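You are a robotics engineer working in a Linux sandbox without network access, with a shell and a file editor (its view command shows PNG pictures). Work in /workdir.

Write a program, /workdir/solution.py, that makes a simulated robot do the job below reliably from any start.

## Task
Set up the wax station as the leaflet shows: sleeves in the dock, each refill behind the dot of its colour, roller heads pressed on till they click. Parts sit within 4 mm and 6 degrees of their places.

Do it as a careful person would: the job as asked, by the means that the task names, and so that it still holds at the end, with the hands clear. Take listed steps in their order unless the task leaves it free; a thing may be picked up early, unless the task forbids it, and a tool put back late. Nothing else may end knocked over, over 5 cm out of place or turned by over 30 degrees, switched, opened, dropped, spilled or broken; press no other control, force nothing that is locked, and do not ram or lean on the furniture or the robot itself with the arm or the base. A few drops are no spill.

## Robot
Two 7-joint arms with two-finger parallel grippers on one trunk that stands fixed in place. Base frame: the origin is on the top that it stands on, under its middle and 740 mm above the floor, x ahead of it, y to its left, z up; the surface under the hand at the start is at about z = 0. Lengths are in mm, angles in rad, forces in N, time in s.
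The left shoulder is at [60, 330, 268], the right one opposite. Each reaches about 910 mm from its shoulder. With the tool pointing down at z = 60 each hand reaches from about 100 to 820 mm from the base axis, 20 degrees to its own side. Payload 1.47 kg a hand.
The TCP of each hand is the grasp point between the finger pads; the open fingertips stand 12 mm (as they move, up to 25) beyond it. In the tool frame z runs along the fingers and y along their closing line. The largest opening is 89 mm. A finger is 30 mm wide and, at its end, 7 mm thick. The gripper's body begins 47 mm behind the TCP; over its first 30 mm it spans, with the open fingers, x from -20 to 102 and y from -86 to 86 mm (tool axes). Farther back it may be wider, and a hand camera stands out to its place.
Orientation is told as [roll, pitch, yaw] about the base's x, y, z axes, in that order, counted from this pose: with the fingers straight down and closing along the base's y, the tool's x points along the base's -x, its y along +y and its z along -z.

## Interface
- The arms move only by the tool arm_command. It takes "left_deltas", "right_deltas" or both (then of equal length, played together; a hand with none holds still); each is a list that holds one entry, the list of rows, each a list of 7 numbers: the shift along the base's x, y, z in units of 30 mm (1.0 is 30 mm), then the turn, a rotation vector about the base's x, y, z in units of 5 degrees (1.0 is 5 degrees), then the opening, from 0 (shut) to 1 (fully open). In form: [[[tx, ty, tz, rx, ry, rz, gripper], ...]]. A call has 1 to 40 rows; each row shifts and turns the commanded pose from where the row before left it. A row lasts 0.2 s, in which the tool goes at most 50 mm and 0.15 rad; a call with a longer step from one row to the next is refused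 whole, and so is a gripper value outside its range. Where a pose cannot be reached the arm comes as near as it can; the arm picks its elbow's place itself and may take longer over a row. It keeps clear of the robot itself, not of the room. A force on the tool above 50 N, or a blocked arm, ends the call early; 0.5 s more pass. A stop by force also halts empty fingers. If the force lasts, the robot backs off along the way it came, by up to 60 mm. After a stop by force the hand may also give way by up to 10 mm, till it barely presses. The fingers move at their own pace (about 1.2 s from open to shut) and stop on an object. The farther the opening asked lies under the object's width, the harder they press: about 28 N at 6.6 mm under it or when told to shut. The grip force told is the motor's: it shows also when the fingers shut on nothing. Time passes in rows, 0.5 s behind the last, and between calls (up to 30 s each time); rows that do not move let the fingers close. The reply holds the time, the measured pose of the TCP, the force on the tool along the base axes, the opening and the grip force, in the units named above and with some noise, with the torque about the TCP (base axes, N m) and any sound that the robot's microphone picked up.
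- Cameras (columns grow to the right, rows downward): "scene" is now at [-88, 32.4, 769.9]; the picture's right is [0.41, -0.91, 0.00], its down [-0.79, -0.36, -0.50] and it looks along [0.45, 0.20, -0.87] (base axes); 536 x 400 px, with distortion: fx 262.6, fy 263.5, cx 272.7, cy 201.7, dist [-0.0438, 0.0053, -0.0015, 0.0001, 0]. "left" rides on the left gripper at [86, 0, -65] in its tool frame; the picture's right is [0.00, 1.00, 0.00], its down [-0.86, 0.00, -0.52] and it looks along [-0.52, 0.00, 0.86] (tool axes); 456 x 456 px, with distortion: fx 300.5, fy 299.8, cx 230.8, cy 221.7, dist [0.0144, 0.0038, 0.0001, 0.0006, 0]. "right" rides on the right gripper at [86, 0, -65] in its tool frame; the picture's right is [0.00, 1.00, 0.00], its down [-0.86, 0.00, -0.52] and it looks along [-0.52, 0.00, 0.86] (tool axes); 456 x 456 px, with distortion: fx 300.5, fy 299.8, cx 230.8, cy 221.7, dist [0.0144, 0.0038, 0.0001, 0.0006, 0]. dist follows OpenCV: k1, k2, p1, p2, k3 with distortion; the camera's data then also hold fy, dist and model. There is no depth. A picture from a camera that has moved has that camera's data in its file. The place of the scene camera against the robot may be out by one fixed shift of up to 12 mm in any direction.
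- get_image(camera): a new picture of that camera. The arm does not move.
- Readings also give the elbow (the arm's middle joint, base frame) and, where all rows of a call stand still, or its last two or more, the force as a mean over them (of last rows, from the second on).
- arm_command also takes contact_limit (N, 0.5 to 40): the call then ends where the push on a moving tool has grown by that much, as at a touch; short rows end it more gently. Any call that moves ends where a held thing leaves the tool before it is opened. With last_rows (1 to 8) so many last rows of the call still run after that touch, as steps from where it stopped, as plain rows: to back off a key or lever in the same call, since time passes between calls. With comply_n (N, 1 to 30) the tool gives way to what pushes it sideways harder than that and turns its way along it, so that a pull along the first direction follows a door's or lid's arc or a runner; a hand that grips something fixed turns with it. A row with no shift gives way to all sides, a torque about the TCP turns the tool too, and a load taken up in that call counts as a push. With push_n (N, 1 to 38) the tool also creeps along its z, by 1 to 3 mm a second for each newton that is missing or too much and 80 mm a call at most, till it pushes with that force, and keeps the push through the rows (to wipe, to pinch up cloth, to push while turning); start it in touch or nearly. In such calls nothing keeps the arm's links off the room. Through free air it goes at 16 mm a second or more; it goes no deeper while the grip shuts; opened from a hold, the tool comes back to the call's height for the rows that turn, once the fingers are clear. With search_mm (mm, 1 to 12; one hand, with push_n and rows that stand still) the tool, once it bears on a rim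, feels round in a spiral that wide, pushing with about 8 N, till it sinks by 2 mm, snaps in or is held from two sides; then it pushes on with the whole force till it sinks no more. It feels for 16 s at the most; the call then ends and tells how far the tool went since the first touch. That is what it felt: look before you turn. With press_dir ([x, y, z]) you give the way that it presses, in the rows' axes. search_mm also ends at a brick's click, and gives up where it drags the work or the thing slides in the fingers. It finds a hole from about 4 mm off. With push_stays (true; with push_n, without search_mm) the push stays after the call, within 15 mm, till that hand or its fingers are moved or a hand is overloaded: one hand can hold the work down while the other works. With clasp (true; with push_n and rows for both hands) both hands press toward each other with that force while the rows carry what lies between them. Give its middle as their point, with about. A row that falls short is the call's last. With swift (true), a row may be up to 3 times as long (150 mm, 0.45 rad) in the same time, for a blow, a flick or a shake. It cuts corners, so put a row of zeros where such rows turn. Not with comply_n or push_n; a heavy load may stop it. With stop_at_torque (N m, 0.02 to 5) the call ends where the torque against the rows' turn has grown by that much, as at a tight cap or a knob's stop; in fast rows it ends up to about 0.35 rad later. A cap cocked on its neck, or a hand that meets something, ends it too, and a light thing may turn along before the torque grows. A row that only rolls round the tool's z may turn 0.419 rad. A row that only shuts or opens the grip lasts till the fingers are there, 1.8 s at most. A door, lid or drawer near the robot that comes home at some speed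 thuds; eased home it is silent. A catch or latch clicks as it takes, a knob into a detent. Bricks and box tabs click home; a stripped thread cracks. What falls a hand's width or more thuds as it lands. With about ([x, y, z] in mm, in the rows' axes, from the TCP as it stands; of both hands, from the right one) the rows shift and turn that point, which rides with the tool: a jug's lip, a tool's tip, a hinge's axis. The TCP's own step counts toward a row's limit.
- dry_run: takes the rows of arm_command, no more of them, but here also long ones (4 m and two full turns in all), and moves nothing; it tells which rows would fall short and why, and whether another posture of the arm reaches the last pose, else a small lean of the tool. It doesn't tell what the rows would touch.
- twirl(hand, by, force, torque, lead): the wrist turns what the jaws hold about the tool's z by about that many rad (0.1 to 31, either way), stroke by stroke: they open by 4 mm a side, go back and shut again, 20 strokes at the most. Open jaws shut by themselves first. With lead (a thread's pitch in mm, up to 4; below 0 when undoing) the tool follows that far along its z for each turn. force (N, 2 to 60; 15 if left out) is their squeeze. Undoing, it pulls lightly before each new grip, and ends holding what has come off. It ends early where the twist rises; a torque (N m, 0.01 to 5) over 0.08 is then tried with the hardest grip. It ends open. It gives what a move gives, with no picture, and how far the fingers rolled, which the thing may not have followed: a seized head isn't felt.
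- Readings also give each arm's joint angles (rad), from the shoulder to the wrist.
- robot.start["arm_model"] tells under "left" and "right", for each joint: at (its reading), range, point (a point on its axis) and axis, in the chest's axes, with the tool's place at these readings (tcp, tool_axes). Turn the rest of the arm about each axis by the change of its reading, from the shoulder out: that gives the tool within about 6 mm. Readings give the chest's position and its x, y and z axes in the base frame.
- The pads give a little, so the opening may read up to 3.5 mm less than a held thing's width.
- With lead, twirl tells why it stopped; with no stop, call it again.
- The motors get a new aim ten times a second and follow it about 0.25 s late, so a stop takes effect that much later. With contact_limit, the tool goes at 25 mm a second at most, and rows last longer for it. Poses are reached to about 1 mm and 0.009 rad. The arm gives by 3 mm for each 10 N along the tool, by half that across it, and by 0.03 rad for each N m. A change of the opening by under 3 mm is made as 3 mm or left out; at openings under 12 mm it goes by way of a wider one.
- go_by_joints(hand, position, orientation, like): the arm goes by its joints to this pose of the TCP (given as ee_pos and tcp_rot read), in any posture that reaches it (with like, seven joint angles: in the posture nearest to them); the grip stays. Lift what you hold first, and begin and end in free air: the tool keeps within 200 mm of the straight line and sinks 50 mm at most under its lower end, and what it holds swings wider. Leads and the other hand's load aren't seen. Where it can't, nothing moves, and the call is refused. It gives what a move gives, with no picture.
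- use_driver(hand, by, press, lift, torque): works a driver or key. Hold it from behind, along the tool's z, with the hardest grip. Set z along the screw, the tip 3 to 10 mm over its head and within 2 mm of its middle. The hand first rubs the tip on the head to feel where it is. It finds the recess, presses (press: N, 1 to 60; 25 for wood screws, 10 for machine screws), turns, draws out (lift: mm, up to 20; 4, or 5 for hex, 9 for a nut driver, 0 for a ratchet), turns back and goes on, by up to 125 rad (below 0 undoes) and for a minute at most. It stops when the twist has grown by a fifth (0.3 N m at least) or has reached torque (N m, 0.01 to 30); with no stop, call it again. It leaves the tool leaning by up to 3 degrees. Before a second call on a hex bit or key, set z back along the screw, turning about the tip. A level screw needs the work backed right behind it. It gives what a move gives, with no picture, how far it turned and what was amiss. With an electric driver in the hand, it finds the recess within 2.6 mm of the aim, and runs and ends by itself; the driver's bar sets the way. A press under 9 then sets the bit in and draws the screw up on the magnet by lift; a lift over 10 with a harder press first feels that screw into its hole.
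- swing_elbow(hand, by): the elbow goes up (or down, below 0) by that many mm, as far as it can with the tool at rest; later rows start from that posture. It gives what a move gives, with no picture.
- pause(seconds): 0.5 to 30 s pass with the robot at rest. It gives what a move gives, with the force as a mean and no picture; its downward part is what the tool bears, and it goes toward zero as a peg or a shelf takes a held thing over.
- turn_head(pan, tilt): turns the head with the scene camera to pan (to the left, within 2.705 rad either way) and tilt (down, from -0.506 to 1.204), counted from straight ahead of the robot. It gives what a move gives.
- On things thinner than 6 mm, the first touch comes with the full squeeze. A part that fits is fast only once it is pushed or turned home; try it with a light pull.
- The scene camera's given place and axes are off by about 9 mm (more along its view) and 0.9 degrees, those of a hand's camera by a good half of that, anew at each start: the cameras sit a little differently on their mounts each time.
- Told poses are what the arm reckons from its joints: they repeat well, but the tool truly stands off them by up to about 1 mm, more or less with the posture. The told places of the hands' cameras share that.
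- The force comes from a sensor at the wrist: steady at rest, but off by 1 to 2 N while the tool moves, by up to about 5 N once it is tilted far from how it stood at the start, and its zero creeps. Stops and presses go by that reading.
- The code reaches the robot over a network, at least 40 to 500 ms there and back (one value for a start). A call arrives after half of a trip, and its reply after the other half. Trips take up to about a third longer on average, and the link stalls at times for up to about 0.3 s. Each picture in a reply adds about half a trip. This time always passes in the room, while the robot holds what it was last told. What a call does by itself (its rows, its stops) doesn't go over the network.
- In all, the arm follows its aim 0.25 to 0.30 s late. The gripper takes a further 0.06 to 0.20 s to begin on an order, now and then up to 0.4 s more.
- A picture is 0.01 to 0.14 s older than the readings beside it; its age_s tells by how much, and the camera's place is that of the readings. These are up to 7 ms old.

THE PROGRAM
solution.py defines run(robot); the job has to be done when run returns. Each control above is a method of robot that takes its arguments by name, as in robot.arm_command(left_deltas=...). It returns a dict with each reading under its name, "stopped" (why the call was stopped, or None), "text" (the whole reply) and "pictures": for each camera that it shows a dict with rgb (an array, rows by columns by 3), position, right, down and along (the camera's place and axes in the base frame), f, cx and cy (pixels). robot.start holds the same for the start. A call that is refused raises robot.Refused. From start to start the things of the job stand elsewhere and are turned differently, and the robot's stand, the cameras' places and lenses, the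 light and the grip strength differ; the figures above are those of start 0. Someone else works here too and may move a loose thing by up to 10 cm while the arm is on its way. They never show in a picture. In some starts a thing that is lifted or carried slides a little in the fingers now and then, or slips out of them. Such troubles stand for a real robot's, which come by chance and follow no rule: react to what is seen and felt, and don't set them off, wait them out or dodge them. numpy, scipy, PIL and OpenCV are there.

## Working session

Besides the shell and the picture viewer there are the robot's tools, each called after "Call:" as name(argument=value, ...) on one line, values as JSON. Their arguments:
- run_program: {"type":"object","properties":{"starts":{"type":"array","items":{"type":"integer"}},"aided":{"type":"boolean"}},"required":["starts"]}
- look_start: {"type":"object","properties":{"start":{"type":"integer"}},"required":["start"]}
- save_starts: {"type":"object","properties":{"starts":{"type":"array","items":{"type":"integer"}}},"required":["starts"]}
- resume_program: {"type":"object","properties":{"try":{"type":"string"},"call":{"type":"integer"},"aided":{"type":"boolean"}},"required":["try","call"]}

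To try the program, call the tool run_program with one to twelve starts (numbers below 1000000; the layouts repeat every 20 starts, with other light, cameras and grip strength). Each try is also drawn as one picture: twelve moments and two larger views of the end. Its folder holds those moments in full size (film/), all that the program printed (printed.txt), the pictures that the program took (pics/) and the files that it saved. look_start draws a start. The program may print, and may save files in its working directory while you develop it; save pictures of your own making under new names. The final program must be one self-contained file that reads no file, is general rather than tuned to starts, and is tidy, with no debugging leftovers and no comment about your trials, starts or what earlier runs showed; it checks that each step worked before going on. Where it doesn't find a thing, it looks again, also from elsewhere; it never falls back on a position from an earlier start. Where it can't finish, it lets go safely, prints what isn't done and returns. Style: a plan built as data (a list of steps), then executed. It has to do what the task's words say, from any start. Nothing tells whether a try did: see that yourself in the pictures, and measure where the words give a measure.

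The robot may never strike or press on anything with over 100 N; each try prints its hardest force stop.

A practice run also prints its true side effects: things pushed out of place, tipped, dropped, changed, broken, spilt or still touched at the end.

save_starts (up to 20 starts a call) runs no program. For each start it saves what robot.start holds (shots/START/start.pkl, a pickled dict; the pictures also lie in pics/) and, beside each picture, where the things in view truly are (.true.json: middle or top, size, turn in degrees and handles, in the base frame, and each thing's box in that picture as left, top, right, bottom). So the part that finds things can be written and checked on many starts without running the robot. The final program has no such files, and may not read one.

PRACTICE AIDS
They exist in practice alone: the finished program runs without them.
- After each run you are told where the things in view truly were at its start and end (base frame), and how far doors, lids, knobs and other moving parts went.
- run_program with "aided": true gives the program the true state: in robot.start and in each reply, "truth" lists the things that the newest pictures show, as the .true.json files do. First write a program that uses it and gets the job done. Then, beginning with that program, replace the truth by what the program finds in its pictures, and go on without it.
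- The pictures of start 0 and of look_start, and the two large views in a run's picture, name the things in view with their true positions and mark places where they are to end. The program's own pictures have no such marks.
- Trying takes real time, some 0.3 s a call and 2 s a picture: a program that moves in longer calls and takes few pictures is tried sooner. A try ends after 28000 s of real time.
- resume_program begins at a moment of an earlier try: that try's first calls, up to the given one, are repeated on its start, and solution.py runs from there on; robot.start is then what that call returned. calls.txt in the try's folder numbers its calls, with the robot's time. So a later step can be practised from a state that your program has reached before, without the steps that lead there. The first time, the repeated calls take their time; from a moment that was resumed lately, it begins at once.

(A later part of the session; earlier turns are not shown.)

```bash
cd /workdir && cat src/a_head.py src/e_arm.py
```

```text
"""Sets up the wax station: sleeves into the dock, refills behind their dots, heads clicked on.

The left arm does the work; the right one only brings a part that the left can't get at. Things
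are found by fitting their shapes to the edges in the pictures of the hand camera, whose mount is
first calibrated on the dock's dots. A fallen part is stood up in a free place and taken anew.
Lengths are in mm, poses are 4 x 4 matrices in the base frame. The plan is in make_plan.
"""
import collections
import contextlib
import functools
import itertools
from dataclasses import dataclass, field, replace

import cv2
import numpy as np
from scipy.optimize import least_squares
from scipy.spatial import ConvexHull
from scipy.spatial.transform import Rotation

DEG = np.pi / 180
UP = np.array([0.0, 0.0, 1.0])


# ---------------------------------------------------------------- geometry

def frame(at=(0, 0, 0), yaw=0.0, pitch=0.0, roll=0.0):
    pose = np.eye(4)
    pose[:3, :3] = Rotation.from_euler("xyz", [roll, pitch, yaw]).as_matrix()
    pose[:3, 3] = at
    return pose


def apply(pose, points):
    return np.asarray(points, float) @ pose[:3, :3].T + pose[:3, 3]


def inverse(pose):
    return np.linalg.inv(pose)


def shifted(pose, by):
    return frame(by) @ pose


def raised_to(pose, z):
    return shifted(pose, UP * (z - pose[2, 3]))


def at_least(pose, z):
    return raised_to(pose, max(pose[2, 3], z))


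def backed_off(tool, way):
    return tool @ frame((0, 0, -way))


def heading(vector):
    return np.arctan2(vector[1], vector[0])


def wrap(angle, period=2 * np.pi):
    return (angle + period / 2) % period - period / 2


def at_height(point, z):
    return np.array([point[0], point[1], z], float)


def norm(vectors):
    return np.linalg.norm(vectors, axis=-1)


def ring(length, width, radius=0.0, z=0.0, at=(0.0, 0.0)):
    """The corners of a level rectangle with rounded corners."""
    points = []
    for k, (sx, sy) in enumerate(((1, 1), (-1, 1), (-1, -1), (1, -1))):
        for a in (k + np.linspace(0, 1, 4 if radius else 1)) * np.pi / 2:
            points.append([at[0] + sx * (length / 2 - radius) + radius * np.cos(a),
                           at[1] + sy * (width / 2 - radius) + radius * np.sin(a), z])
    return np.array(points)


class Solid:
    """A convex body spanned by rings of points."""

    def __init__(self, *rings):
        points = np.unique(np.vstack(rings).round(6), axis=0)
        hull = ConvexHull(points)
        self.low, self.high = points.min(0), points.max(0)
        self.planes = np.unique(hull.equations.round(4), axis=0)
        normal = hull.equations[:, :3]
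        pairs = [(a, b) for a, others in enumerate(hull.neighbors) for b in others
                 if a < b and normal[a] @ normal[b] < 0.999]
        self.edges = np.array([points[np.intersect1d(*hull.simplices[[a, b]])] for a, b in pairs])
        self.sides = normal[np.array(pairs)]

    def outline(self, eye):
        """The silhouette and the sharp creases as seen from a point."""
        facing = np.einsum("ijk,ik->ij", self.sides, eye - self.edges[:, 0]) > 0
        sharp = np.sum(self.sides[:, 0] * self.sides[:, 1], axis=1) < 0.5
        return self.edges[(facing[:, 0] != facing[:, 1]) | (sharp & facing.any(1))]

    def hides(self, eye, points, margin):
        """Which of the points this body, grown by a margin, hides from the eye."""
        start = self.planes[:, :3] @ eye + self.planes[:, 3] - margin
        rate = (points - eye) @ self.planes[:, :3].T
        rate[np.abs(rate) < 1e-9] = 1e-9
        cut = -start / rate
        return np.where(rate < 0, cut, 0).max(1) < np.where(rate > 0, cut, 1).min(1).clip(max=1)

    def distance(self, points):
        """How far the points are outside at the least; below 0 inside."""
        return (points @ self.planes[:, :3].T + self.planes[:, 3]).max(-1)

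    @functools.cache
    def samples(self):
        """Points all through the body."""
        axes = [np.linspace(a, b, 3 + int(b - a) // 12) for a, b in zip(self.low, self.high)]
        grid = np.stack(np.meshgrid(*axes), -1).reshape(-1, 3)
        on_edges = np.linspace(self.edges[:, 0], self.edges[:, 1], 5).reshape(-1, 3)
        return np.vstack([grid[self.distance(grid) < 0.1], on_edges])


def block(length, width, bottom, top, radius=0.0, bevel=0.0, foot=0.0, at=(0.0, 0.0)):
    """An upright block with rounded corners and a bevel at its top and at its foot."""
    levels = ((foot, bottom), (0, bottom + foot), (0, top - bevel), (bevel, top))
    return Solid(*(ring(length - 2 * cut, width - 2 * cut, max(radius - cut, 0), z, at)
                   for cut, z in levels))


def print_on_faces(length, bottom, top, depth, x=0.0):
    """A rectangle on the front face and its like on the back face, each with its normal."""
    flat = ring(length, top - bottom, at=(x, (top + bottom) / 2))
    return [(flat[:, [0, 2, 1]] + [0, side * depth / 2, 0], np.array([0, side, 0]))
            for side in (-1, 1)]




# ---------------------------------------------------------------- moving

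CRUISE = 215    # from this height of the TCP on, the empty hand clears all the parts


class Setback(Exception):
    """Something was not as expected; the step starts over with a fresh look."""


class Arm:
    def __init__(self, robot, side):
        self.robot, self.side, self.reply = robot, side, robot.start
        self.mirror = 1 if side == "left" else -1
        self.shoulder = np.array([60, 330 * self.mirror, 268])
        self.home = np.array([260, 130 * self.mirror, 360])    # there it is clear of everything
        self.first_posture = self.read("joint angles")
        self.wrist_zero = (tool_angles(self.tool)[0] - self.bearing(self.tool)
                           - self.mirror * self.first_posture[6])
        self.camera = Camera()
        self.aim = self.coordinates(self.tool)    # where the motors are believed to aim
        self.opening = OPEN
        self.knocked = False
        self.held = None                          # the thing in the fingers
        self.hold = np.eye(4)                     # its pose in the tool's frame

    def read(self, name):
        return np.array(self.reply[f"{self.side}_{name}"], float)

    @property
    def at(self):
        return self.read("ee_pos")

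    @property
    def tool(self):
        return frame(self.at, *self.read("tcp_rot")[::-1]) @ TOOL_DOWN

    @property
    def gap(self):
        return float(self.read("finger_gap"))

    @property
    def push(self):
        return self.read("wrist_force")[2]

    @property
    def clicked(self):
        heard = [line for line in self.reply["text"].splitlines() if "heard" in line]
        return any("snap" in line or "click" in line for line in heard)

    def bearing(self, tool):
        """The direction from the shoulder to the wrist."""
        return heading(apply(tool, WRIST) - self.shoulder)

    def wrist_turn(self, tool):
        """How far the wrist is turned from the middle of its range in this pose."""
        return wrap(tool_angles(tool)[0] - self.bearing(tool) - self.wrist_zero)

    def stretch(self, tool):
        """How far out the wrist is in this pose, as a share of the arm's reach at that height."""
        wrist = apply(tool, WRIST) - self.shoulder
        return norm(wrist[:2]) / (np.sqrt(max(632 ** 2 - wrist[2] ** 2, 0)) + 72)

    def forearm(self, tool):
        """About where the wrist, and the forearm's bulge beside it, are in this pose."""
        wrist = apply(tool, WRIST)
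        aside = np.cross(tool[:3, 2], self.shoulder + UP * 300 - wrist)
        return [wrist, wrist + (60 * aside + 76 * np.cross(aside, tool[:3, 2])) / norm(aside)]

    def at_ease(self, tool):
        """Whether the arm can take this pose without needlessly folding up or bending over."""
        wrist = apply(tool, WRIST)
        away = at_height(wrist - self.shoulder, 0)
        at_its_foot = norm((tool[:3, 3] - self.shoulder)[:2]) < 190
        unfolded = norm(away) > 280 and wrist[0] > 130
        may_lean = (at_its_foot or unfolded) and away @ tool[:3, 2] < 0.15 * norm(away)
        return abs(self.wrist_turn(tool)) < 135 * DEG and (may_lean or lean(tool) < 17 * DEG)

    def coordinates(self, tool):
        """Place, yaw, pitch and roll, the yaw counted so that the wrist stays in its range."""
        yaw = self.bearing(tool) + self.wrist_zero + self.wrist_turn(tool)
        return np.r_[tool[:3, 3], yaw, tool_angles(tool)[1:]]

    def row(self, shift=(0, 0, 0), turn=(0, 0, 0)):
        return np.r_[np.divide(shift, 30), np.divide(turn, 5 * DEG), self.opening / OPEN].tolist()

    def rows(self, goals, pace, swing=0.13):
        """The rows that lead through the poses, each of at most pace mm and swing rad."""
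        rows, stops = [], [self.aim] + [self.coordinates(goal) for goal in goals]
        for start, end in zip(stops, stops[1:]):
            way = end - start
            count = int(0.9999 + max(norm(way[:3]) / pace, norm(way[3:]) / swing))
            path = [frame(p[:3], *p[3:]) for p in np.linspace(start, end, count + 1)]
            for a, b in zip(path, path[1:]):
                turn = Rotation.from_matrix(b[:3, :3] @ a[:3, :3].T).as_rotvec()
                rows.append(self.row((b - a)[:3, 3], turn))
        return rows

    def eased(self, tool, nearest=190):
        """The pose, shifted level till the arm is neither folded up nor stretched out in it."""
        hand, wrist = (at_height(p - self.shoulder, 0) for p in apply(tool, [(0, 0, 0), WRIST]))
        return shifted(tool, hand * max(nearest / norm(hand) - 1, 0)
                       + wrist * min(1 / self.stretch(tool) - 1, 0))

    def across(self, goal, height):
        """Poses at a height or over it that lead round the shoulder to above a goal."""
        start, end = (self.coordinates(at_least(pose, height)) for pose in (self.tool, goal))
        count = 3 + int(max(norm((end - start)[:3]) / 150, norm((end - start)[3:]) / 0.7))
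        path = np.linspace(start, end, count)
        return [self.eased(frame(p[:3], *p[3:]) @ TOOL_DOWN) for p in path]

    def route(self, goal, height):
        """The poses on the way up, across and down to a goal."""
        across = self.across(goal, height)
        return [at_least(self.tool, CRUISE), *across, at_least(goal, CRUISE), goal]

    def reaches(self, tool):
        """Whether the hand could come to this pose and rise again, with some reach to spare."""
        nearer = shifted(tool, (-10, 0, 0))
        poses = self.route(backed_off(tool, 48), 260) + [tool, nearer, at_least(nearer, CRUISE)]
        rows = self.rows(poses, 300, 0.7)[:40]
        return "fall short" not in self.robot.dry_run(**{f"{self.side}_deltas": [rows]})["text"]

    def heed(self, reply):
        """Takes in the robot's reply to a move; tells whether the move ran to its end."""
        self.reply = reply
        self.aim = self.coordinates(self.tool)
        trace(self)  # DEV
        if self.held:
            self.held.pose = self.tool @ self.hold
            if "left the tool" in reply["text"] or self.gap < min(self.held.shape.size) - 4:
                self.held = None
                raise Setback("it slipped out of the fingers")
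        return not reply["stopped"]

    def play(self, rows, **options):
        """Runs the rows; tells whether they ran to their end."""
        calls = [{f"{self.side}_deltas": [rows[i:i + 40]]} for i in range(0, len(rows), 40)]
        return all(self.heed(self.robot.arm_command(**deltas, **options)) for deltas in calls)

    def move(self, *goals, pace=40.0):
        """Moves through free air, only slowly once it has knocked on something; tells whether it
        got there."""
        caution = {"contact_limit": 12} if self.knocked else {}
        if not self.play(self.rows(goals, pace) + [self.row()], **caution):
            self.knocked = True
            raise Setback("the arm was stopped on its way")
        miss = self.aim - self.coordinates(goals[-1])
        arrived = norm(miss[:3]) < 5 and norm(wrap(miss[3:])) < 3 * DEG
        if arrived and norm(miss) < 2:    # that little is mostly play in the joints
            self.aim -= 0.6 * miss
        return arrived

    def move_exactly(self, goal, pace=10.0):
        for _ in range(3):
            self.move(goal, pace=pace)
            if norm((self.at - goal[:3, 3])[:2]) < 0.8:
                break
        if norm(self.at - goal[:3, 3]) > 3:
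            raise Setback("the arm does not reach there")

    def feel(self, goal, limit, pace=5.0):
        """Moves slowly till a touch of that many N; tells how far the goal is still away."""
        self.play(self.rows([goal], pace), contact_limit=limit)
        if "leant on" in self.reply["text"]:
            raise Setback("the arm touched something")
        return norm(goal[:3, 3] - self.at)

    def grip(self, opening):
        self.opening = min(opening, OPEN)
        self.play([self.row()])

    def move_with_elbow_up(self, goal):
        arrived = self.move(goal)
        if self.read("elbow")[2] < 470:
            self.heed(self.robot.swing_elbow(hand=self.side, by=300))
        return arrived

    def travel(self, goal, height):
        """Goes up, across and down, by a higher way if need be; tells whether it got there."""
        leaning = max(lean(self.tool), lean(goal)) > 29 * DEG    # then the elbow tends to drop
        for more in (0, 70):
            route = self.route(goal, height + more)
            if all(map(self.move_with_elbow_up, route)) if leaning else self.move(*route):
                return True
            if "would meet" in self.reply["text"]:    # up against the robot, it can only back away
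                way = at_height(self.home - self.at, 0)
                self.move(shifted(self.tool, way * 30 / max(norm(way), 30)))
        return False

    def unwind(self):
        """Brings the arm back to its first posture if its joints have wound away from it."""
        turned = np.abs(self.read("joint angles"))
        if max(turned[0], turned[2]) > 2.3 or turned[4] > 1.7:
            self.travel(tool_pose(self.home, tool_angles(self.tool)[0]), 320)
            note("  UNWIND", self.at, self.read("joint angles"))  # DEV
            if self.at[2] > 330:
                with contextlib.suppress(self.robot.Refused):
                    self.heed(self.robot.go_by_joints(
                        hand=self.side, position=self.home.tolist(), like=list(self.first_posture),
                        orientation=[0, 0, 90 * self.mirror * DEG]))

    def park(self):
        """Takes the hand out of the other arm's way."""
        place = np.array([260, 560 * self.mirror, 340])
        self.travel(tool_pose(place, 120 * self.mirror * DEG), height=340)
        if norm(self.at - place) > 40:
            raise Setback(f"the {self.side} arm does not get out of the way")


def viewpoint(target, distance, yaw, pitch):
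    """The tool's pose for a look at a point past the fingers, at least from that distance."""
    tool = tool_pose(target, yaw, pitch)
    sight, camera = tool[:3, :3] @ CLEAR_SIGHT, tool[:3, :3] @ CAMERA
    distance = max(distance, (target[2] - camera[2] - CRUISE) / sight[2])
    return shifted(tool, -distance * sight - camera)
```

```bash
cd /workdir && cat src/f_scene.py
```

```text
# ---------------------------------------------------------------- knowing where things are

WORK_AREA = ((0, -520), (720, 800))
# Rows of looks across the table: the x looked at, the distance, the hand's yaw and pitch (degrees).
SWEEPS = ((310, 430, 90, 25), (200, 380, 70, 15), (430, 420, 110, 15))
SWEEP_Y = (-250, -60, 130, 320, 510)
# Looks for a camera's mount: the point looked at (x, y from the dock), distance, yaw and pitch.
MOUNT_LOOKS = ((-20, 0, 260, 160, 0), (-20, 0, 260, 110, 28), (-110, -20, 250, 90, 0),
               (0, 70, 250, 90, 0), (0, -50, 320, 90, 0), (-20, 0, 250, 55, -10),
               (-20, 0, 300, 15, 20), (-20, 0, 250, 5, 0))
SURE, FOUND, STILL_THERE = 0.6, 0.45, 0.4    # shares of a thing's edges that the pictures show
Offer = collections.namedtuple("Offer", "score pose part")    # a place where such a part may be


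class Scene:
    """The things on the table, as the arm's hand camera finds them."""

    def __init__(self, arm):
        self.arm = arm           # the arm at work
        self.dock = Thing("dock")
        self.furniture = [Thing("rack"), Thing("board"), Thing("leaflet")]
        self.parts = []
        self.dots = []           # the tint of each bay's dot, counted from white
        self.close_looks = []    # pictures of a place where a part turned out not to be
        self.in_vain = []        # poses of the tool in which it failed to get a part
        self.used = []           # poses of the tool in which it has set a part down

    @property
    def loose(self):
        return [part for part in self.parts if not part.seated and part is not self.arm.held]

    def others(self, thing=None):
        return [t for t in [self.dock] + self.furniture + self.parts
                if t.pose is not None and t is not thing and t is not self.arm.held]

    def picture(self, past_held=True):
        arm = self.arm
        in_front = [(solid, arm.tool) for solid in finger_solids(round(arm.gap))]
        if arm.held and past_held:
            in_front += [(solid, shifted(arm.held.pose, -UP * slide))
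                         for solid in arm.held.shape.solids for slide in (0, 10)]
        picture = arm.robot.get_image(camera=arm.side)["pictures"][arm.side]
        return View(picture, arm.camera, in_front)

    def safe_height(self, goal):
        """The TCP's height at which the hand and its load clear the things on the way to a goal."""
        arm = self.arm
        body = hand_points(round(arm.gap))
        hang = [tool[2, 3] - apply(tool, hand_points(0))[:, 2].min() for tool in (arm.tool, goal)]
        if arm.held:
            body = np.vstack([body, apply(arm.hold, arm.held.shape.corners)])
            hang.append(norm(arm.held.corners - arm.at).max() + 10)
        tallest = max([DOCK_TOP] + [t.top[2] for t in self.others() if t in self.parts])
        height = max(CRUISE, tallest + 22 + max(hang))
        while any(self.crowds(apply(tool, body)) for tool in arm.across(goal, height)):
            height += 10
        return height

    def crowds(self, points):
        """Whether the points come close to anything tall."""
        return any(t.distance(points, above=150) < 20 for t in self.others())

    def arrives(self, goal):
        """Takes the hand there over all the things, feeling its way down while a part is lost;
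        tells whether it got there."""
        arm, height = self.arm, self.safe_height(goal)
        if goal[2, 3] > height - 10 or all(part.pose is not None for part in self.parts):
            return arm.travel(goal, height)
        return arm.travel(at_least(goal, CRUISE), height) and arm.feel(goal, 6) < 5

    def travel(self, goal):
        if not self.arrives(goal):
            raise Setback("the hand did not get there")

    def look(self, tool):
        """A picture from this pose over the things, or from as near it as the hand gets."""
        tool = self.arm.eased(tool, nearest=145)
        while self.crowds(apply(tool, hand_points(OPEN))):
            tool = shifted(tool, UP * 10)
        self.arm.travel(tool, self.safe_height(tool))
        return self.picture()

    def measure(self, thing, views, play=(5, 5, 0, 0, 0, 5), reach=6.0, guess=None):
        """Fits a thing to the pictures, starting where it is believed to be: pose and score."""
        guess = thing.pose if guess is None else guess
        near = [t for t in self.others(thing) if t.distance(guess[None, :3, 3], above=10) < 150]
        return fit(views, thing.shape, guess, play, near, reach)

    def colour_match(self, thing, pose, views):
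        """From 0 to 1: how well the best of the pictures shows the thing's colour at a pose."""
        roller = thing.kind == "head" and pose[2, 2] > -0.7 and abs(pose[2, 0]) < 0.7
        solid, wanted = thing.shape.solids[int(roller)], BEIGE if roller else thing.tint
        middle = apply(pose, (solid.low + solid.high) / 2)
        points = edge_pieces(Shape(thing.shape.size, [solid]), pose, middle + UP * 1e5).mean(1)
        points += (middle - points) * [1, 1, 0] * (0.1 if thing.kind == "sleeve" else 0.5)
        strength, best = norm(np.array(wanted)), 0.0
        for view in views:
            tints = view.tints(points, self.others(thing))
            if len(tints) > len(points) / 3:
                tint = np.median(tints, 0) - view.camera.white
                if strength > 0.3:
                    tint *= min(1, strength / (norm(tint) + 1e-6))
                best = max(best, np.exp(-(norm(tint - wanted) / max(0.17, 0.5 * strength)) ** 3))
        return best

    def survey(self):
        """Finds the dock and all that is loose; looks from more places while a thing is missing."""
        views, self.close_looks = self.close_looks, []
        if not self.arm.held:
            self.arm.opening = OPEN
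        for (x, distance, yaw, pitch), least in zip(SWEEPS, (SURE, SURE, FOUND)):
            for y in sorted(SWEEP_Y, reverse=bool(self.arm.at[1] > 130)):
                views.append(self.look(viewpoint((x, y, 0), distance, yaw * DEG, pitch * DEG)))
            last_seen = [(part, part.pose) for part in self.loose if part.pose is not None]
            for part in self.loose:
                part.pose = None
            if not self.find_dock(views):
                continue
            for thing in self.furniture:
                self.find_large(thing, views, self.others(thing))
            offers = [self.appraise(part, pose, views) for part, pose in last_seen]
            if self.find_parts(self.loose, views, WORK_AREA, least, offers):
                return

    def find_large(self, thing, views, known):
        """Looks all over for the dock or a piece of furniture; tells whether it was found."""
        shape, fits = thing.shape, []
        count, reach = (8, 20) if thing.kind == "leaflet" else (4, 8)
        guesses = TopMap(views, WORK_AREA, known, 4).candidates(shape, frame(), count)
        for guess, turn in itertools.product(guesses, (0, np.pi)):
            turned = guess @ frame(yaw=turn)
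            pose, score = fit(views, shape, turned, (20, 20, 0, 0, 0, 6), known, reach)
            if not self.arm.camera.calibrated:    # the pictures disagree yet: each judges by itself
                body = replace(thing, pose=pose).body
                clearest = sorted(views, key=lambda view: view.sees(body).mean())[-2:]
                score = np.mean([fit([view], shape, pose, (12, 12, 12, 0, 0, 3), known, 12)[1]
                                 for view in clearest])
            fits.append((pose, score))
        pose, score = best_fit(fits)
        note("large", thing.kind, pose, [round(float(f[1]), 2) for f in fits])  # DEV
        if score > STILL_THERE:
            thing.pose = pose
        return score > STILL_THERE

    def find_dock(self, views):
        """Tells whether the dock's place and the colours of its dots are known."""
        dock, before = self.dock, self.dock.pose
        if self.parts and self.measure(dock, views, (1, 1, 0, 0, 0, 1), reach=3)[1] > STILL_THERE:
            return True
        if not self.find_large(dock, views, []):
            return False
        for part in self.parts:
            if part.seated:
                part.pose = dock.pose @ inverse(before) @ part.pose
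        if not self.parts:
            views = self.calibrate(views)
            if self.arm.camera.calibrated:
                self.read_dots(views)
        return bool(self.parts)

    def read_dots(self, views):
        """Lists the parts to seek: for each bay a sleeve, a refill like its dot, and a head."""
        for x in BAY_X:
            seen = self.tints_on_dock(views, x) - self.arm.camera.white
            tint = tuple(np.median(seen[norm(seen) >= np.median(norm(seen))], 0))
            self.dots.append(tint)
            self.parts += [Thing("sleeve", WHITE), Thing("refill", tint), Thing("head", WHITE)]
        note("dots", np.array(self.dots).ravel())  # DEV

    def tints_on_dock(self, views, *places):
        """The tints seen at these places along the row of dots."""
        spots = [ring(6, 6, 3, DOCK_TOP, (x, DOT_Y)) for x in places]
        points = apply(self.dock.pose, np.vstack(spots))
        return np.vstack([view.tints(points, self.others(self.dock)) for view in views])

    def calibrate(self, views):
        """Looks at the dock from all round to learn the camera's mount and its white; gives the
        pictures."""
        arm = self.arm
        views = views + [self.look(viewpoint(self.dock.top + [x, y * arm.mirror, 0], distance,
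                                             yaw * arm.mirror * DEG, pitch * DEG))
                         for x, y, distance, yaw, pitch in MOUNT_LOOKS]
        arm.camera.calibrated = all(self.adjust_mount(views, reach) for reach in (16, 8, 4))
        if arm.camera.calibrated:
            arm.camera.white = np.median(self.tints_on_dock(views, -39, 39), 0)
        return views

    def adjust_mount(self, views, reach):
        """Adjusts the mount and the dock's pose till the dots agree in all the pictures."""
        dock, others, sightings = self.dock, self.others(self.dock), []
        for view in views:
            play = (reach, reach, reach / 2, 0, 0, 3)
            pose, score = fit([view], dock.shape, dock.pose, play, others, reach)
            for spot in [(x, DOT_Y, DOCK_TOP) for x in BAY_X if score > FOUND]:
                guess = pose @ frame(spot)
                dot, sure = fit([view], SHAPES["dot"], guess, (2, 2, 0, 0, 0, 0), reach=3)
                if sure > 0.7 and view.sees(apply(dot, ring(18, 18)), others).all():
                    sightings.append((view, spot, view.project(dot[:3, 3])))

        def misses(q):
            self.arm.camera.mount[:] = frame(q[:3], *q[3:6] * DEG)
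            pose = dock.pose @ frame((q[6], q[7], 0), q[8] * DEG)
            errors = [view.project(apply(pose, spot)) - pixel for view, spot, pixel in sightings]
            return np.r_[np.ravel(errors), q / 30]

        best = least_squares(misses, np.zeros(9), loss="soft_l1", f_scale=0.3, x_scale="jac").x
        note("calib", len(sightings), np.sqrt(np.mean(misses(best) ** 2)), best)  # DEV
        if np.median(np.abs(misses(best))) > 1 or len(sightings) < 8:
            self.arm.camera.mount[:] = np.eye(4)
            return False
        dock.pose = dock.pose @ frame((best[6], best[7], 0), best[8] * DEG)
        return True

    def is_taken(self, part, pose):
        """Whether something else is where the part would be in this pose."""
        others, there = self.others(part), replace(part, pose=pose)
        solid = [t for t in others if (part.kind, t.kind) != ("refill", "rack")]    # it has pockets
        return (any(norm((t.middle - there.middle)[:2]) < 21 for t in others if t in self.loose)
                or any(t.distance(there.body) < -6 for t in solid))

    def appraise(self, part, guess, views):
        """Fits a part near a guess; scores its edges, its colour and whether it can rest there."""
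        others, there = self.others(part), replace(part, pose=guess)
        views, body = nearest(views, there.middle), there.body
        if not views or self.is_taken(part, guess):
            return Offer(0.0, guess, part)
        fallen = guess[2, 2] < 0.9
        tilt = 5 if fallen and part.kind == "head" else 0
        there.pose, score = self.measure(part, views, (6, 6, 3, tilt, tilt, 6), guess=guess)
        in_sight = max(view.sees(body, others).mean() for view in views)
        score *= self.colour_match(part, there.pose, views) * min(1, in_sight / 0.5)
        afloat = there.bottom[2] > 14 and all(t.distance([there.bottom]) > 6 for t in others)
        return Offer(score * (0.9 if fallen else 1) * (0.8 if afloat else 1), there.pose, part)

    def find_parts(self, missing, views, area, least, offers):
        """Seeks parts on the table, then on things, then leaning; tells whether all were found."""
        for supports, enough in (((4,), FOUND + 0.05), ((18, 32, 46), SURE)):
            known = [t for t in self.others() if t.kind not in ("rack", "board")]
            guesses = TopMap(views, area, known, 2).guesses(missing, supports)
            offers += [self.appraise(part, guess, views) for part, guess in guesses]
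            offers = self.assign(missing, offers, views, enough)
        offers += [self.appraise(part, self.with_lean(part, guess, views), views)
                   for score, guess, part in offers[-8:] if score > 0]
        self.assign(missing, offers, views, least)
        return not missing

    def assign(self, missing, offers, views, least):
        """Gives the missing parts the best places on offer, if they score enough, and takes them
        off the list. Gives the offers that are left, the best last."""
        while True:
            wanted = {part.sort: part for part in missing}
            offers = sorted((o for o in offers if o.part.sort in wanted), key=lambda o: o.score)
            if not offers:
                return offers
            best = offers[-1]
            score, pose, part = self.appraise(wanted[best.part.sort], best.pose, views)
            if score < best.score - 0.05:    # the place has been taken meanwhile
                offers[-1] = Offer(score, pose, part)
            elif score > least - 0.1 * (part.kind == "refill"):    # a refill's edges are faint
                part.pose = pose
                missing.remove(part)
                note("found", part.kind, pose, score)  # DEV
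            else:
                return offers

    def look_closely(self, part):
        """Pictures of a part from two of its corners and, if it lies, from both of its ends."""
        def strain(tool):
            return abs(self.arm.wrist_turn(tool))

        self.arm.opening = OPEN
        yaws = part.heading + np.arange(1, 8, 2) * 45 * DEG
        corners = sorted((viewpoint(part.top, 190, yaw, 15 * DEG) for yaw in yaws), key=strain)
        tools = [viewpoint(part.top, 190, tool_angles(corners[1])[0], -5 * DEG), corners[0]]
        if part.pose[2, 2] < 0.5:
            for end in (part.pose[:, 2], -part.pose[:, 2]):
                yaws = heading(end) + np.array([-30, 30]) * DEG
                choice = [viewpoint(part.top, 210, yaw, -15 * DEG) for yaw in yaws]
                tools.append(min(choice, key=strain))
        return [self.look(tool) for tool in tools]

    def inspect(self, part):
        """Measures a loose part from near by, searching round it if need be; gives the pictures."""
        top, views = part.top, self.look_closely(part)
        scores = [self.measure(part, [view])[1] for view in views]
        note("  singly", np.array(scores))  # DEV
        if max(scores) > SURE:    # then a picture that shows nothing of it has something in the way
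            views = [view for view, score in zip(views, scores) if score > STILL_THERE / 2]
        score, pose, _ = self.appraise(part, part.pose, views)
        note("  near", part.kind, pose, score)  # DEV
        if not part.upright or score < FOUND + 0.1:
            part.pose = None
            offers = [self.appraise(part, guess, views) for guess in both_ways(pose, part.shape)]
            if not self.find_parts([part], views, (top[:2] - 110, top[:2] + 110), FOUND, offers):
                self.close_looks = views
                raise Setback(f"the {part.kind} is not where it was seen")
            pose = part.pose
            if part.kind == "sleeve":    # its outline hardly tells its ends apart
                pose = max(both_ways(pose, part.shape), key=lambda way: stripe_ends(views, way))
        part.pose = self.with_lean(part, pose, views)
        return views

    def with_lean(self, part, pose, views):
        """The pose, or a leaning one near it if that agrees clearly better with the pictures."""
        there = replace(part, pose=pose)
        pivot, views = frame(there.top, there.heading), nearest(views, there.middle)
        guesses = [pivot @ frame(**{axis: tilt * DEG}) @ inverse(pivot) @ pose
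                   for axis in ("pitch", "roll") for tilt in range(-30, 31, 6)]
        leaning, score = best_fit(self.measure(part, views, (6, 6, 4, 5, 5, 5), guess=guess)
                                  for guess in guesses)
        note("  lean", part.kind, leaning, score, score - self.measure(part, views, guess=pose)[1])  # DEV
        return leaning if score > self.measure(part, views, guess=pose)[1] + 0.06 else pose

    def find_at(self, part, seat):
        """The pose of a part that is seen in or just over its seat; else None."""
        self.arm.move(at_least(self.arm.tool, CRUISE))
        self.arm.opening = OPEN
        for turn in (90, 130):
            over = tool_pose(at_height(seat[:3, 3], CRUISE + 10), self.dock.heading + turn * DEG)
            views = [self.look(over @ frame((back, 0, 0))) for back in (-45, 35)]
            guesses = [shifted(seat, UP * lift) for lift in (0, 3, 6, 9)]
            pose, score = best_fit(self.measure(part, views, (3, 3, 3, 0, 0, 3), 4, guess)
                                   for guess in guesses)
            note("  CHECK", part.kind, pose, (pose - seat)[:3, 3], score, self.colour_match(part, pose, views))  # DEV
            right_colour = part.kind != "refill" or self.colour_match(part, pose, views) > 0.3
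            if score > FOUND and right_colour:
                return pose
        return None

    def measure_slide(self):
        """Looks how far the held part has slid up or down between the fingers."""
        arm, part, view = self.arm, self.arm.held, self.picture(past_held=False)
        guesses = [shifted(part.pose, -UP * slide) for slide in range(-12, 31, 3)]
        pose, score = best_fit(fit([view], part.shape, guess, (0.5, 0.5, 2, 0, 0, 0.5), reach=3,
                                   axes=arm.tool[:3, :3]) for guess in guesses)
        note("  slide", (pose - part.pose)[:3, 3], score, part.kind, raised_to(part.pose, pose[2, 3]))  # DEV
        if score > STILL_THERE:
            part.pose = raised_to(part.pose, pose[2, 3])
            arm.hold = inverse(arm.tool) @ part.pose
```

```bash
cd /workdir && cat src/g_grasp.py; cat dev/ed.py dev/sh.sh dev/ends.py; head -20 dev/e034.txt
```

```text
# ---------------------------------------------------------------- choosing grasps

# Places at which a part may be set down if they are free: on the table, and on the flat plates.
TABLE_SPOTS = list(itertools.product(range(130, 401, 30), range(-250, 251, 50), [0]))
PLATE_SPOTS = {"rack": [(x, -35, 6) for x in range(-80, 81, 40)],
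               "board": [(x, 0, 6) for x in range(-80, 81, 40)]}


@dataclass
class Grasp:
    hold: np.ndarray           # the part's pose in the tool's frame
    width: float               # of the part between the fingers
    cost: float = 0.0
    opening: float = 0.0       # of the fingers on their way in and out
    rest: np.ndarray = None    # how the part is turned when it is set down on the table
    askew: bool = False        # whether the fingers meet its faces at an angle

    def tool(self, pose):
        return pose @ inverse(self.hold)

    def clears(self, pose, floor):
        """Whether the hand comes from above, and stays over a floor, with the part at this pose."""
        tool = self.tool(pose)
        return (tool[2, 2] < -0.45 and abs(tool[2, 1]) < 0.5
                and apply(tool, hand_points(self.width))[:, 2].min() > floor + 2)


def top_grasps(part):
    """The grasps with which a part can be put into its seat."""
    length, width, height = part.shape.size
    for quarter, (rank, depth), aside in itertools.product(
            range(4), enumerate(HANDLING[part.kind].depths), (0, 6, -6, 12, -12)):
        across = length if quarter % 2 else width
        tool = tool_pose(UP * (height - depth + fingertip(across)), quarter * 90 * DEG)
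        cost = rank + 6 * (quarter % 2) + abs(aside)
        yield Grasp(inverse(tool @ frame((aside, 0, 0))), across, cost)


def slanted_grasps(kind):
    """Grasps round a part's middle, the hand at any angle to its upright axis."""
    length, width, height = SHAPES[kind].size
    middle = UP * height * (0.35 if kind == "head" else 0.66)
    for quarter, slant, past in itertools.product(range(4), range(-180, 180, 5), (12, 8, 4, 0, -4)):
        across = length if quarter % 2 else width
        tool = tool_pose(middle, quarter * 90 * DEG, slant * DEG)
        hold = inverse(backed_off(tool, fingertip(across) - past))
        if apply(hold, SHAPES[kind].corners)[:, 2].min() > fingertip(across) - 54 + across / 5:
            yield Grasp(hold, across, 3 * (quarter % 2) - past / 2)


@functools.cache
def turning_grasps(kind, upright):
    """The grasps from which the hand, by pitching, can set a part down upright, or else lying."""
    shape, handling, grasps = SHAPES[kind], HANDLING[kind], []
    sides = [turn[2, :3] * [sign, sign, 1] for turn in handling.fallen[:2] for sign in (1, -1)]
    ups = [UP] if upright else sides
    tools = {pitch: tool_pose((0, 0, 0), 0, pitch * DEG) for pitch in range(-55, 56, 5)}
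    for grasp in slanted_grasps(kind):
        ways = []
        for pitch, tool in tools.items():
            miss = np.arccos((ups @ (tool @ grasp.hold)[2, :3]).max().clip(-1, 1)) / DEG
            if miss < (handling.steady if upright else 3):
                ways.append(replace(grasp, cost=grasp.cost + miss / 5 + max(pitch, -2 * pitch) / 20,
                                    rest=shape.resting(tool @ grasp.hold)))
        clear = [way for way in ways if way.clears(way.rest, 0)]
        grasps += sorted(clear, key=lambda way: way.cost)[:1]
    return grasps


def askew_grasps(part):
    """Grasps from any side, which only serve to take a part elsewhere as it lies."""
    spots = [at_height(apply(part.pose, UP * part.shape.size[2] * share), part.bottom[2] + 14)
             for share in (0.35, 0.65)]
    for yaw, pitch in itertools.product(range(0, 360, 15), (0, -20, -35, 30, 45)):
        tools = [tool_pose(spot, yaw * DEG, pitch * DEG) for spot in spots]
        tool = backed_off(min(tools, key=lambda t: t[:3, 2] @ t[:3, 3]), fingertip(18))
        for across in (40, 56, 72):
            if part.distance(way_in(tool, across)) > 0:
                yield Grasp(inverse(tool) @ part.pose, across, across / 8,
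                            rest=part.shape.resting(part.pose), askew=True)
                break


def way_in(tool, gap):
    """Points that the hand passes as it comes to this pose along its fingers."""
    return np.vstack([apply(backed_off(tool, way), hand_points(gap)) for way in (0, 45)])


def count_alike(tool, others, within):
    return sum(norm(tool[:3, 3] - other[:3, 3]) < within and tool[:3, 0] @ other[:3, 0] > 0.95
               for other in others)


class Planner:
    """Chooses grasps, and places to set parts down, for which the hand has room."""

    def __init__(self, scene):
        self.scene, self.arm = scene, scene.arm

    def room(self, part, pose, grasp):
        """The fingers' best clearance on their way in, and the opening that gives it."""
        tool, floor = grasp.tool(pose), replace(part, pose=pose).bottom[2]
        best = -np.inf, 0
        if (self.arm.at_ease(tool) and grasp.clears(pose, max(floor, 0))
                and all(t.distance(self.arm.forearm(tool)) > 90 for t in self.scene.others(part))):
            for play in (8, 6, 4, 2.5):
                opening = round(grasp.width + 2 * play)
                if play > best[0]:
                    points = way_in(tool, opening)
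                    free = min(t.distance(points, above=floor + 4) for t in self.scene.others(part))
                    best = max(best, (min(play, free), opening))
        return best

    def usable(self, part, pose, grasps):
        """Those of the grasps that have room with the part at this pose, the best first."""
        def cost(grasp):
            tool = grasp.tool(pose)
            awkward = 8 * (1 + tool[2, 2]) + abs(self.arm.mirror * self.arm.wrist_turn(tool) + 0.5)
            return grasp.cost + awkward + 5 * count_alike(tool, self.scene.in_vain, 25)

        found = []
        for grasp in sorted((grasp for grasp in grasps if grasp.clears(pose, 0)), key=cost):
            while found and found[0].cost <= cost(grasp):
                yield found.pop(0)
            room, opening = self.room(part, pose, grasp)
            if room > 1:
                tight = 20 * (1 / room - 1 / 8)
                found.append(replace(grasp, cost=cost(grasp) + tight, opening=opening))
                found.sort(key=lambda grasp: grasp.cost)
        yield from found

    def for_seat(self, part, seat):
        """The best grasp, the half turn (or none) in the seat, and the opening to let go with."""
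        for grasp in self.usable(part, part.pose, top_grasps(part)):
            ends = [(end.cost, turn, end.opening) for turn in (0, np.pi)
                    for end in self.usable(part, seat @ frame(yaw=turn), [grasp])]
            if ends:
                return grasp, frame(yaw=min(ends)[1]), min(ends)[2]
        return None

    def reached(self, part, pose, grasps):
        """The usable grasps that are in the arm's reach, the best first, leaving out near likes."""
        tried = []
        for grasp in self.usable(part, pose, grasps):
            turn = Rotation.from_matrix(grasp.hold[:3, :3])
            if all((turn * other.inv()).magnitude() > 8 * DEG for other in tried):
                tried.append(turn)
                if self.arm.reaches(grasp.tool(pose)):
                    yield grasp

    def free_places(self, part, grasp):
        """Poses in which the hand has room to set down a part that is so held, the best first."""
        def cost(pose):
            tool = grasp.tool(pose)
            x, y, _ = apply(pose, UP * part.shape.size[2] / 2)
            return (np.hypot(x - 210, y) / 100 + max(190 - x, 0) / 40
                    + abs(self.arm.wrist_turn(tool)) + 2 * count_alike(tool, self.scene.used, 60))

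        others = self.scene.others(part)
        on_plates = [apply(t.pose, spot) for t in others for spot in PLATE_SPOTS.get(t.kind, ())]
        poses = [frame(spot, yaw * DEG) @ grasp.rest for spot in TABLE_SPOTS + on_plates
                 if all(t.distance([spot], above=spot[2] + 4) > 35 for t in others)
                 for yaw in range(0, 360, 20)]
        for pose in sorted(poses, key=cost):
            there, tool = replace(part, pose=pose), grasp.tool(pose)
            if (self.arm.at_ease(tool) and self.arm.stretch(tool) < 0.97
                    and all(t.distance(there.body, above=there.bottom[2] + 4) > 25 for t in others)
                    and self.room(part, pose, grasp)[0] >= 8):
                yield pose

    def places_for(self, part, grasp):
        """The free places in reach from which the part can be taken to its seat, or stood up."""
        upright = grasp.rest[2, 2] > 0.5
        for pose in itertools.islice(self.free_places(part, grasp), 80):
            above = tool_pose(apply(pose, UP * part.shape.size[2]), self.arm.mirror * 90 * DEG)
            if (self.arm.reaches(above) if upright
                    else any(self.reached(part, pose, turning_grasps(part.kind, True)))):
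                if self.arm.reaches(grasp.tool(pose)):
                    yield pose

    def to_stand_up(self, part, askew):
        """A grasp to stand a part in a free place, or else to lay it where that can be done."""
        squarely = [turning_grasps(part.kind, upright) for upright in (True, False)]
        for grasps in [askew_grasps(part)] if askew else squarely:
            for grasp in itertools.islice(self.reached(part, part.pose, grasps), 4):
                if next(self.places_for(part, grasp), None) is not None:
                    return grasp
        return None
def edit(p,*pairs):
    p='src/'+p; s=open(p).read()
    for a,b in zip(pairs[::2],pairs[1::2]):
        assert s.count(a)==1,(p,s.count(a),a)
        s=s.replace(a,b)
    open(p,'w').write(s)
def between(p,a,b,new):
    p='src/'+p; s=open(p).read(); assert s.count(a)==1,(p,s.count(a),a)
    i=s.index(a); j=s.index(b,i+len(a)) if b else len(s)
    open(p,'w').write(s[:i]+new+s[j:])
l(){ awk -F'[# ]' -v a=$2 -v b=$3 '$2>=a && $2<=b' runs/$1/log.txt | cut -c1-200; echo; }
t(){ awk -F'[# ]' -v a=$2 -v b=$3 '$2>=a && $2<=b' runs/$1/trace.txt | python3 -c "
import sys,re
for l in sys.stdin:
    a,b=l.rstrip().rsplit('[',1); print(re.sub(r'\.\d\d','',a)+'['+b)"; echo; }
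# end states as told in the replies: dock; sleeves x3; honey, aloe, berry; heads x3  (x y z yaw)
import numpy as np,sys
for line in open(sys.argv[1]):
    name,*g=line.split(';'); P=np.array([[float(v) for v in x.split()] for x in g]); d=P[0]; a=np.radians(d[3])
    R=np.array([[np.cos(a),-np.sin(a)],[np.sin(a),np.cos(a)]]); bays=np.array([d[:2]+R@[x,8] for x in(-78,0,78)])
    worst=turn=0; ok=True
    for k,z in enumerate((68,88,153)):
        Q=P[1+3*k:4+3*k]; idx=[np.linalg.norm(bays-q[:2],axis=1).argmin() for q in Q]
        ok&=(idx==[0,1,2]) if k==1 else sorted(idx)==[0,1,2]
        for q,i in zip(Q,idx): worst=max(worst,np.linalg.norm(q[:3]-[*bays[i],z])); turn=max(turn,abs((q[3]-d[3]+90)%180-90))
    print(name,'bays/colours',ok,'worst %.1f mm %.0f deg'%(worst,turn))
200;366 193 23 -73;373 197 68 107;397 121 68 -73;351 271 68 -73;350 272 88 -72;373 197 88 -73;397 121 88 -73;350 272 153 -73;373 197 153 -73;397 121 153 -74
201;383 78 23 -101;377 -1 68 -101;392 77 68 79;405 152 68 -101;405 152 88 -101;392 78 88 -101;377 0 88 -101;377 0 153 79;392 78 153 -101;405 152 153 -100
202;349 135 23 -91;360 213 68 -91;356 57 68 -91;358 135 68 -91;360 214 88 -91;358 136 88 -91;356 58 88 -91;360 214 153 -92;358 136 153 -91;356 58 153 89
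203;336 175 23 -79;329 253 68 101;358 100 68 -79;344 178 68 -79;329 254 88 -79;344 179 88 -79;358 100 88 -79;329 254 153 -80;344 179 153 -79;358 100 153 -80
204;383 184 23 -95;385 105 68 -95;391 184 68 -95;398 261 68 -95;397 261 88 -95;391 184 88 -95;385 105 88 -94;397 261 153 -94;391 184 153 -94;385 104 153 -95
205;398 134 23 -92;403 55 68 88;406 135 68 -92;409 212 68 -92;409 212 88 -92;406 135 88 -92;403 56 88 -92;409 212 153 -93;406 135 153 -92;403 56 153 -92
206;399 136 23 -94;407 135 68 86;402 59 68 -94;413 213 68 -94;412 214 88 -94;408 135 88 -94;402 59 88 -94;412 214 153 -94;402 59 153 86;408 135 153 -94
207;346 184 23 -85;347 263 68 -85;361 108 68 -85;354 186 68 95;346 263 88 -85;354 186 88 -85;361 109 88 -85;354 186 153 -84;346 263 153 96;361 109 153 -84
208;338 187 23 -89;347 187 68 91;349 108 68 91;344 265 68 92;344 264 88 -88;347 187 88 -89;349 107 88 -89;344 264 153 -88;347 187 153 -89;349 108 153 -89
209;331 192 23 -96;330 115 68 84;348 268 68 84;339 190 68 -96;348 268 88 -97;339 190 88 -96;330 115 88 -96;348 268 153 -97;339 190 153 -96;330 115 153 -96
```

```bash
cd /workdir && cat src/b_shapes.py; ls runs | tail -20
```

```text
# ---------------------------------------------------------------- the things
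# A thing's frame: origin under its middle, x along its long side, its front towards -y.

@dataclass
class Shape:
    size: tuple
    solids: list
    marks: list = field(default_factory=list)    # outlines on faces: (points, the face's normal)
    telltale: np.ndarray = None                  # the edges to search by, if not those on its top

    def corners(self):
        return np.unique(np.vstack([solid.edges.reshape(-1, 3) for solid in self.solids]), axis=0)

    def resting(self, turn, support=0.0):
        """Its pose when it is so turned and rests at a height, its middle over the origin."""
        middle = apply(turn, UP * self.size[2] / 2)
        return shifted(turn, -at_height(middle, apply(turn, self.corners)[:, 2].min() - support))


BAY_X, BAY_Y, DOT_Y, DOCK_TOP = (-78, 0, 78), 8, -29, 46
ROLLER = [[x, 7.5 * np.cos(a), 23 + 7.5 * np.sin(a)]
          for a in np.arange(20) * 18 * DEG for x in (-23, 23)]
NECK_BEVEL = np.array([[21.5, -8.5, 114.5], [21.5, 8.5, 114.5],
                       [20.5, 7.5, 116], [20.5, -7.5, 116]])
LEAFLET_FOOT = np.array([[[x, -96, 0], [x + 6, -96, 0]] for x in range(-210, 210, 6)])
SHAPES = {
    "dock": Shape((250, 92, 46), [block(250, 92, 0, DOCK_TOP, radius=16, bevel=2.5, foot=2.5)],
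                  [(ring(63, 39, 8, DOCK_TOP - 2, (x, BAY_Y)), UP) for x in BAY_X]
                  + [(ring(16, 16, 8, DOCK_TOP, (x, DOT_Y)), UP) for x in BAY_X]),
    "dot": Shape((16, 16, 0), [block(16, 16, -0.1, 0, radius=8)]),
    "sleeve": Shape((62, 38, 100), [block(62, 38, 0, 100, radius=7.5, bevel=1.5, foot=3)],
                    [(ring(50, 24, 2.5, 99), UP)]
                    + [m for x in (-13, 0, 13) for m in print_on_faces(6, 33, 84, 38, x)]),
    "refill": Shape((49, 23, 116), [block(49, 23, 0, 108, radius=4, foot=2),
                                    block(43, 17, 107, 116, bevel=1.2)],
                    [(NECK_BEVEL * [end, 1, 1], np.array([end, 0, 0])) for end in (-1, 1)]
                    + print_on_faces(38, 86, 104, 23)),
    "head": Shape((51, 25, 30), [block(51, 25, 0, 16, radius=3, foot=2), Solid(ROLLER)]
                  + [block(4, 15.5, 16, 28, at=(x, 0)) for x in (-23.5, 23.5)],
                  [(ring(44, 18, z=1), -UP)]),
    "rack": Shape((230, 150, 30), [block(230, 150, 0, 6, radius=12),
                                   block(212, 40, 6, 30, at=(0, 40))]),
    "board": Shape((250, 100, 6), [block(250, 100, 0, 6, radius=12)]),
    "leaflet": Shape((420, 193, 265), [Solid(ring(420, 193), ring(420, 1, z=265))],
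                     telltale=LEAFLET_FOOT),
}


@dataclass
class Handling:
    """How a kind of part is held, how it sits on the thing that takes it, and how it falls."""
    depths: tuple    # how far the fingertips reach down from its top, the best first
    seat: float      # the height of its foot over the foot of the thing that takes it
    entry: float     # its way from the rim to the seat
    steady: float    # the tilt (degrees) from which it drops back onto its foot
    fallen: tuple    # the turns in which it lies once it has fallen over


ON_END, ON_SIDE = frame(pitch=90 * DEG), frame(roll=90 * DEG)
HANDLING = {
    "sleeve": Handling((34, 25, 17), 18, 28, 3, (ON_END, ON_SIDE)),
    "refill": Handling((25,), 12, 88, 3, (ON_END, ON_SIDE)),
    "head": Handling((27, 22), 108, 8, 31, (ON_END, frame(roll=110 * DEG), frame(roll=170 * DEG))),
}
WHITE, BEIGE = (0.01, 0.01), (0.07, 0.21)


@dataclass(eq=False)
class Thing:
    kind: str
    tint: tuple = None
    pose: np.ndarray = None      # None while it is not known
    seated: bool = False

    @property
    def shape(self):
        return SHAPES[self.kind]

    @property
    def sort(self):
        """Parts of one sort can stand in for each other."""
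        return self.kind, self.tint

    @property
    def middle(self):
        return apply(self.pose, UP * self.shape.size[2] / 2)

    @property
    def corners(self):
        return apply(self.pose, self.shape.corners)

    @property
    def body(self):
        return apply(self.pose, self.shape.solids[0].samples())

    @property
    def top(self):
        return at_height(self.middle, self.corners[:, 2].max())

    @property
    def bottom(self):
        return at_height(self.middle, self.corners[:, 2].min())

    @property
    def heading(self):
        """The direction of one of its level sides."""
        return heading(self.pose[:, np.abs(self.pose[2, :2]).round().argmin()])

    @property
    def upright(self):
        return self.pose[2, 2] > np.cos(2 * DEG)

    @property
    def level(self):
        """Whether it rests flat on one of its faces."""
        return np.abs(self.pose[2, :3]).max() > np.cos(2 * DEG)

    def distance(self, points, above=-1.0):
        """How near the points come to those of its solids that rise above a height."""
        local = apply(inverse(self.pose), points)
        return min((solid.distance(local).min() for solid in self.shape.solids
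                    if apply(self.pose, solid.edges)[..., 2].max() > above), default=np.inf)


# ---------------------------------------------------------------- the hand, in the tool's frame

TOOL_DOWN = np.diag([-1.0, 1.0, -1.0, 1.0])
OPEN = 88.8
WRIST = np.array([0, 0, -250])
CAMERA, CLEAR_SIGHT = np.array([86, 0, -65]), np.array([-0.35, 0, 0.937])
HAND_BODY = [block(124, 64, -100, -46, at=(41, 0)), block(108, 114, -260, -73, radius=30)]


def fingertip(gap):
    """How far the fingertips stand beyond the TCP: they swing on links of 55 mm."""
    return np.sqrt(55 ** 2 - (gap / 2 - 9) ** 2) - 30.5


@functools.cache
def finger_solids(gap):
    def slab(side, thickness, z, inner=gap / 2):
        return ring(30, thickness, z=z, at=(0, side * (inner + thickness / 2)))

    tip = fingertip(gap)
    return [solid for side in (-1, 1) for solid in (
        Solid(slab(side, 7, tip), slab(side, 7, tip - 18)),
        Solid(slab(side, 12, tip - 18), slab(side, 12, tip - 39)),
        Solid(slab(side, 18, tip - 39), slab(side, 75, -47, inner=10)))]


@functools.cache
def hand_points(gap):
    return np.vstack([solid.samples() for solid in finger_solids(gap) + HAND_BODY])


def tool_pose(at, yaw, pitch=0.0):
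    return frame(at, yaw, pitch) @ TOOL_DOWN


def lean(tool):
    """The angle between the fingers and straight down."""
    return np.arccos(np.clip(-tool[2, 2], -1, 1))


def tool_angles(tool):
    """Yaw, pitch and roll."""
    return Rotation.from_matrix((tool @ TOOL_DOWN)[:3, :3]).as_euler("xyz")[::-1].copy()
043_start153
044_start140
044_start142
044_start143
044_start144
044_start149
044_start153
045_start146
045_start147
045_start148
045_start150
045_start151
045_start152
046_start150
047_start147
047_start150
047_start154
047_start155
047_start160
047_start161
```

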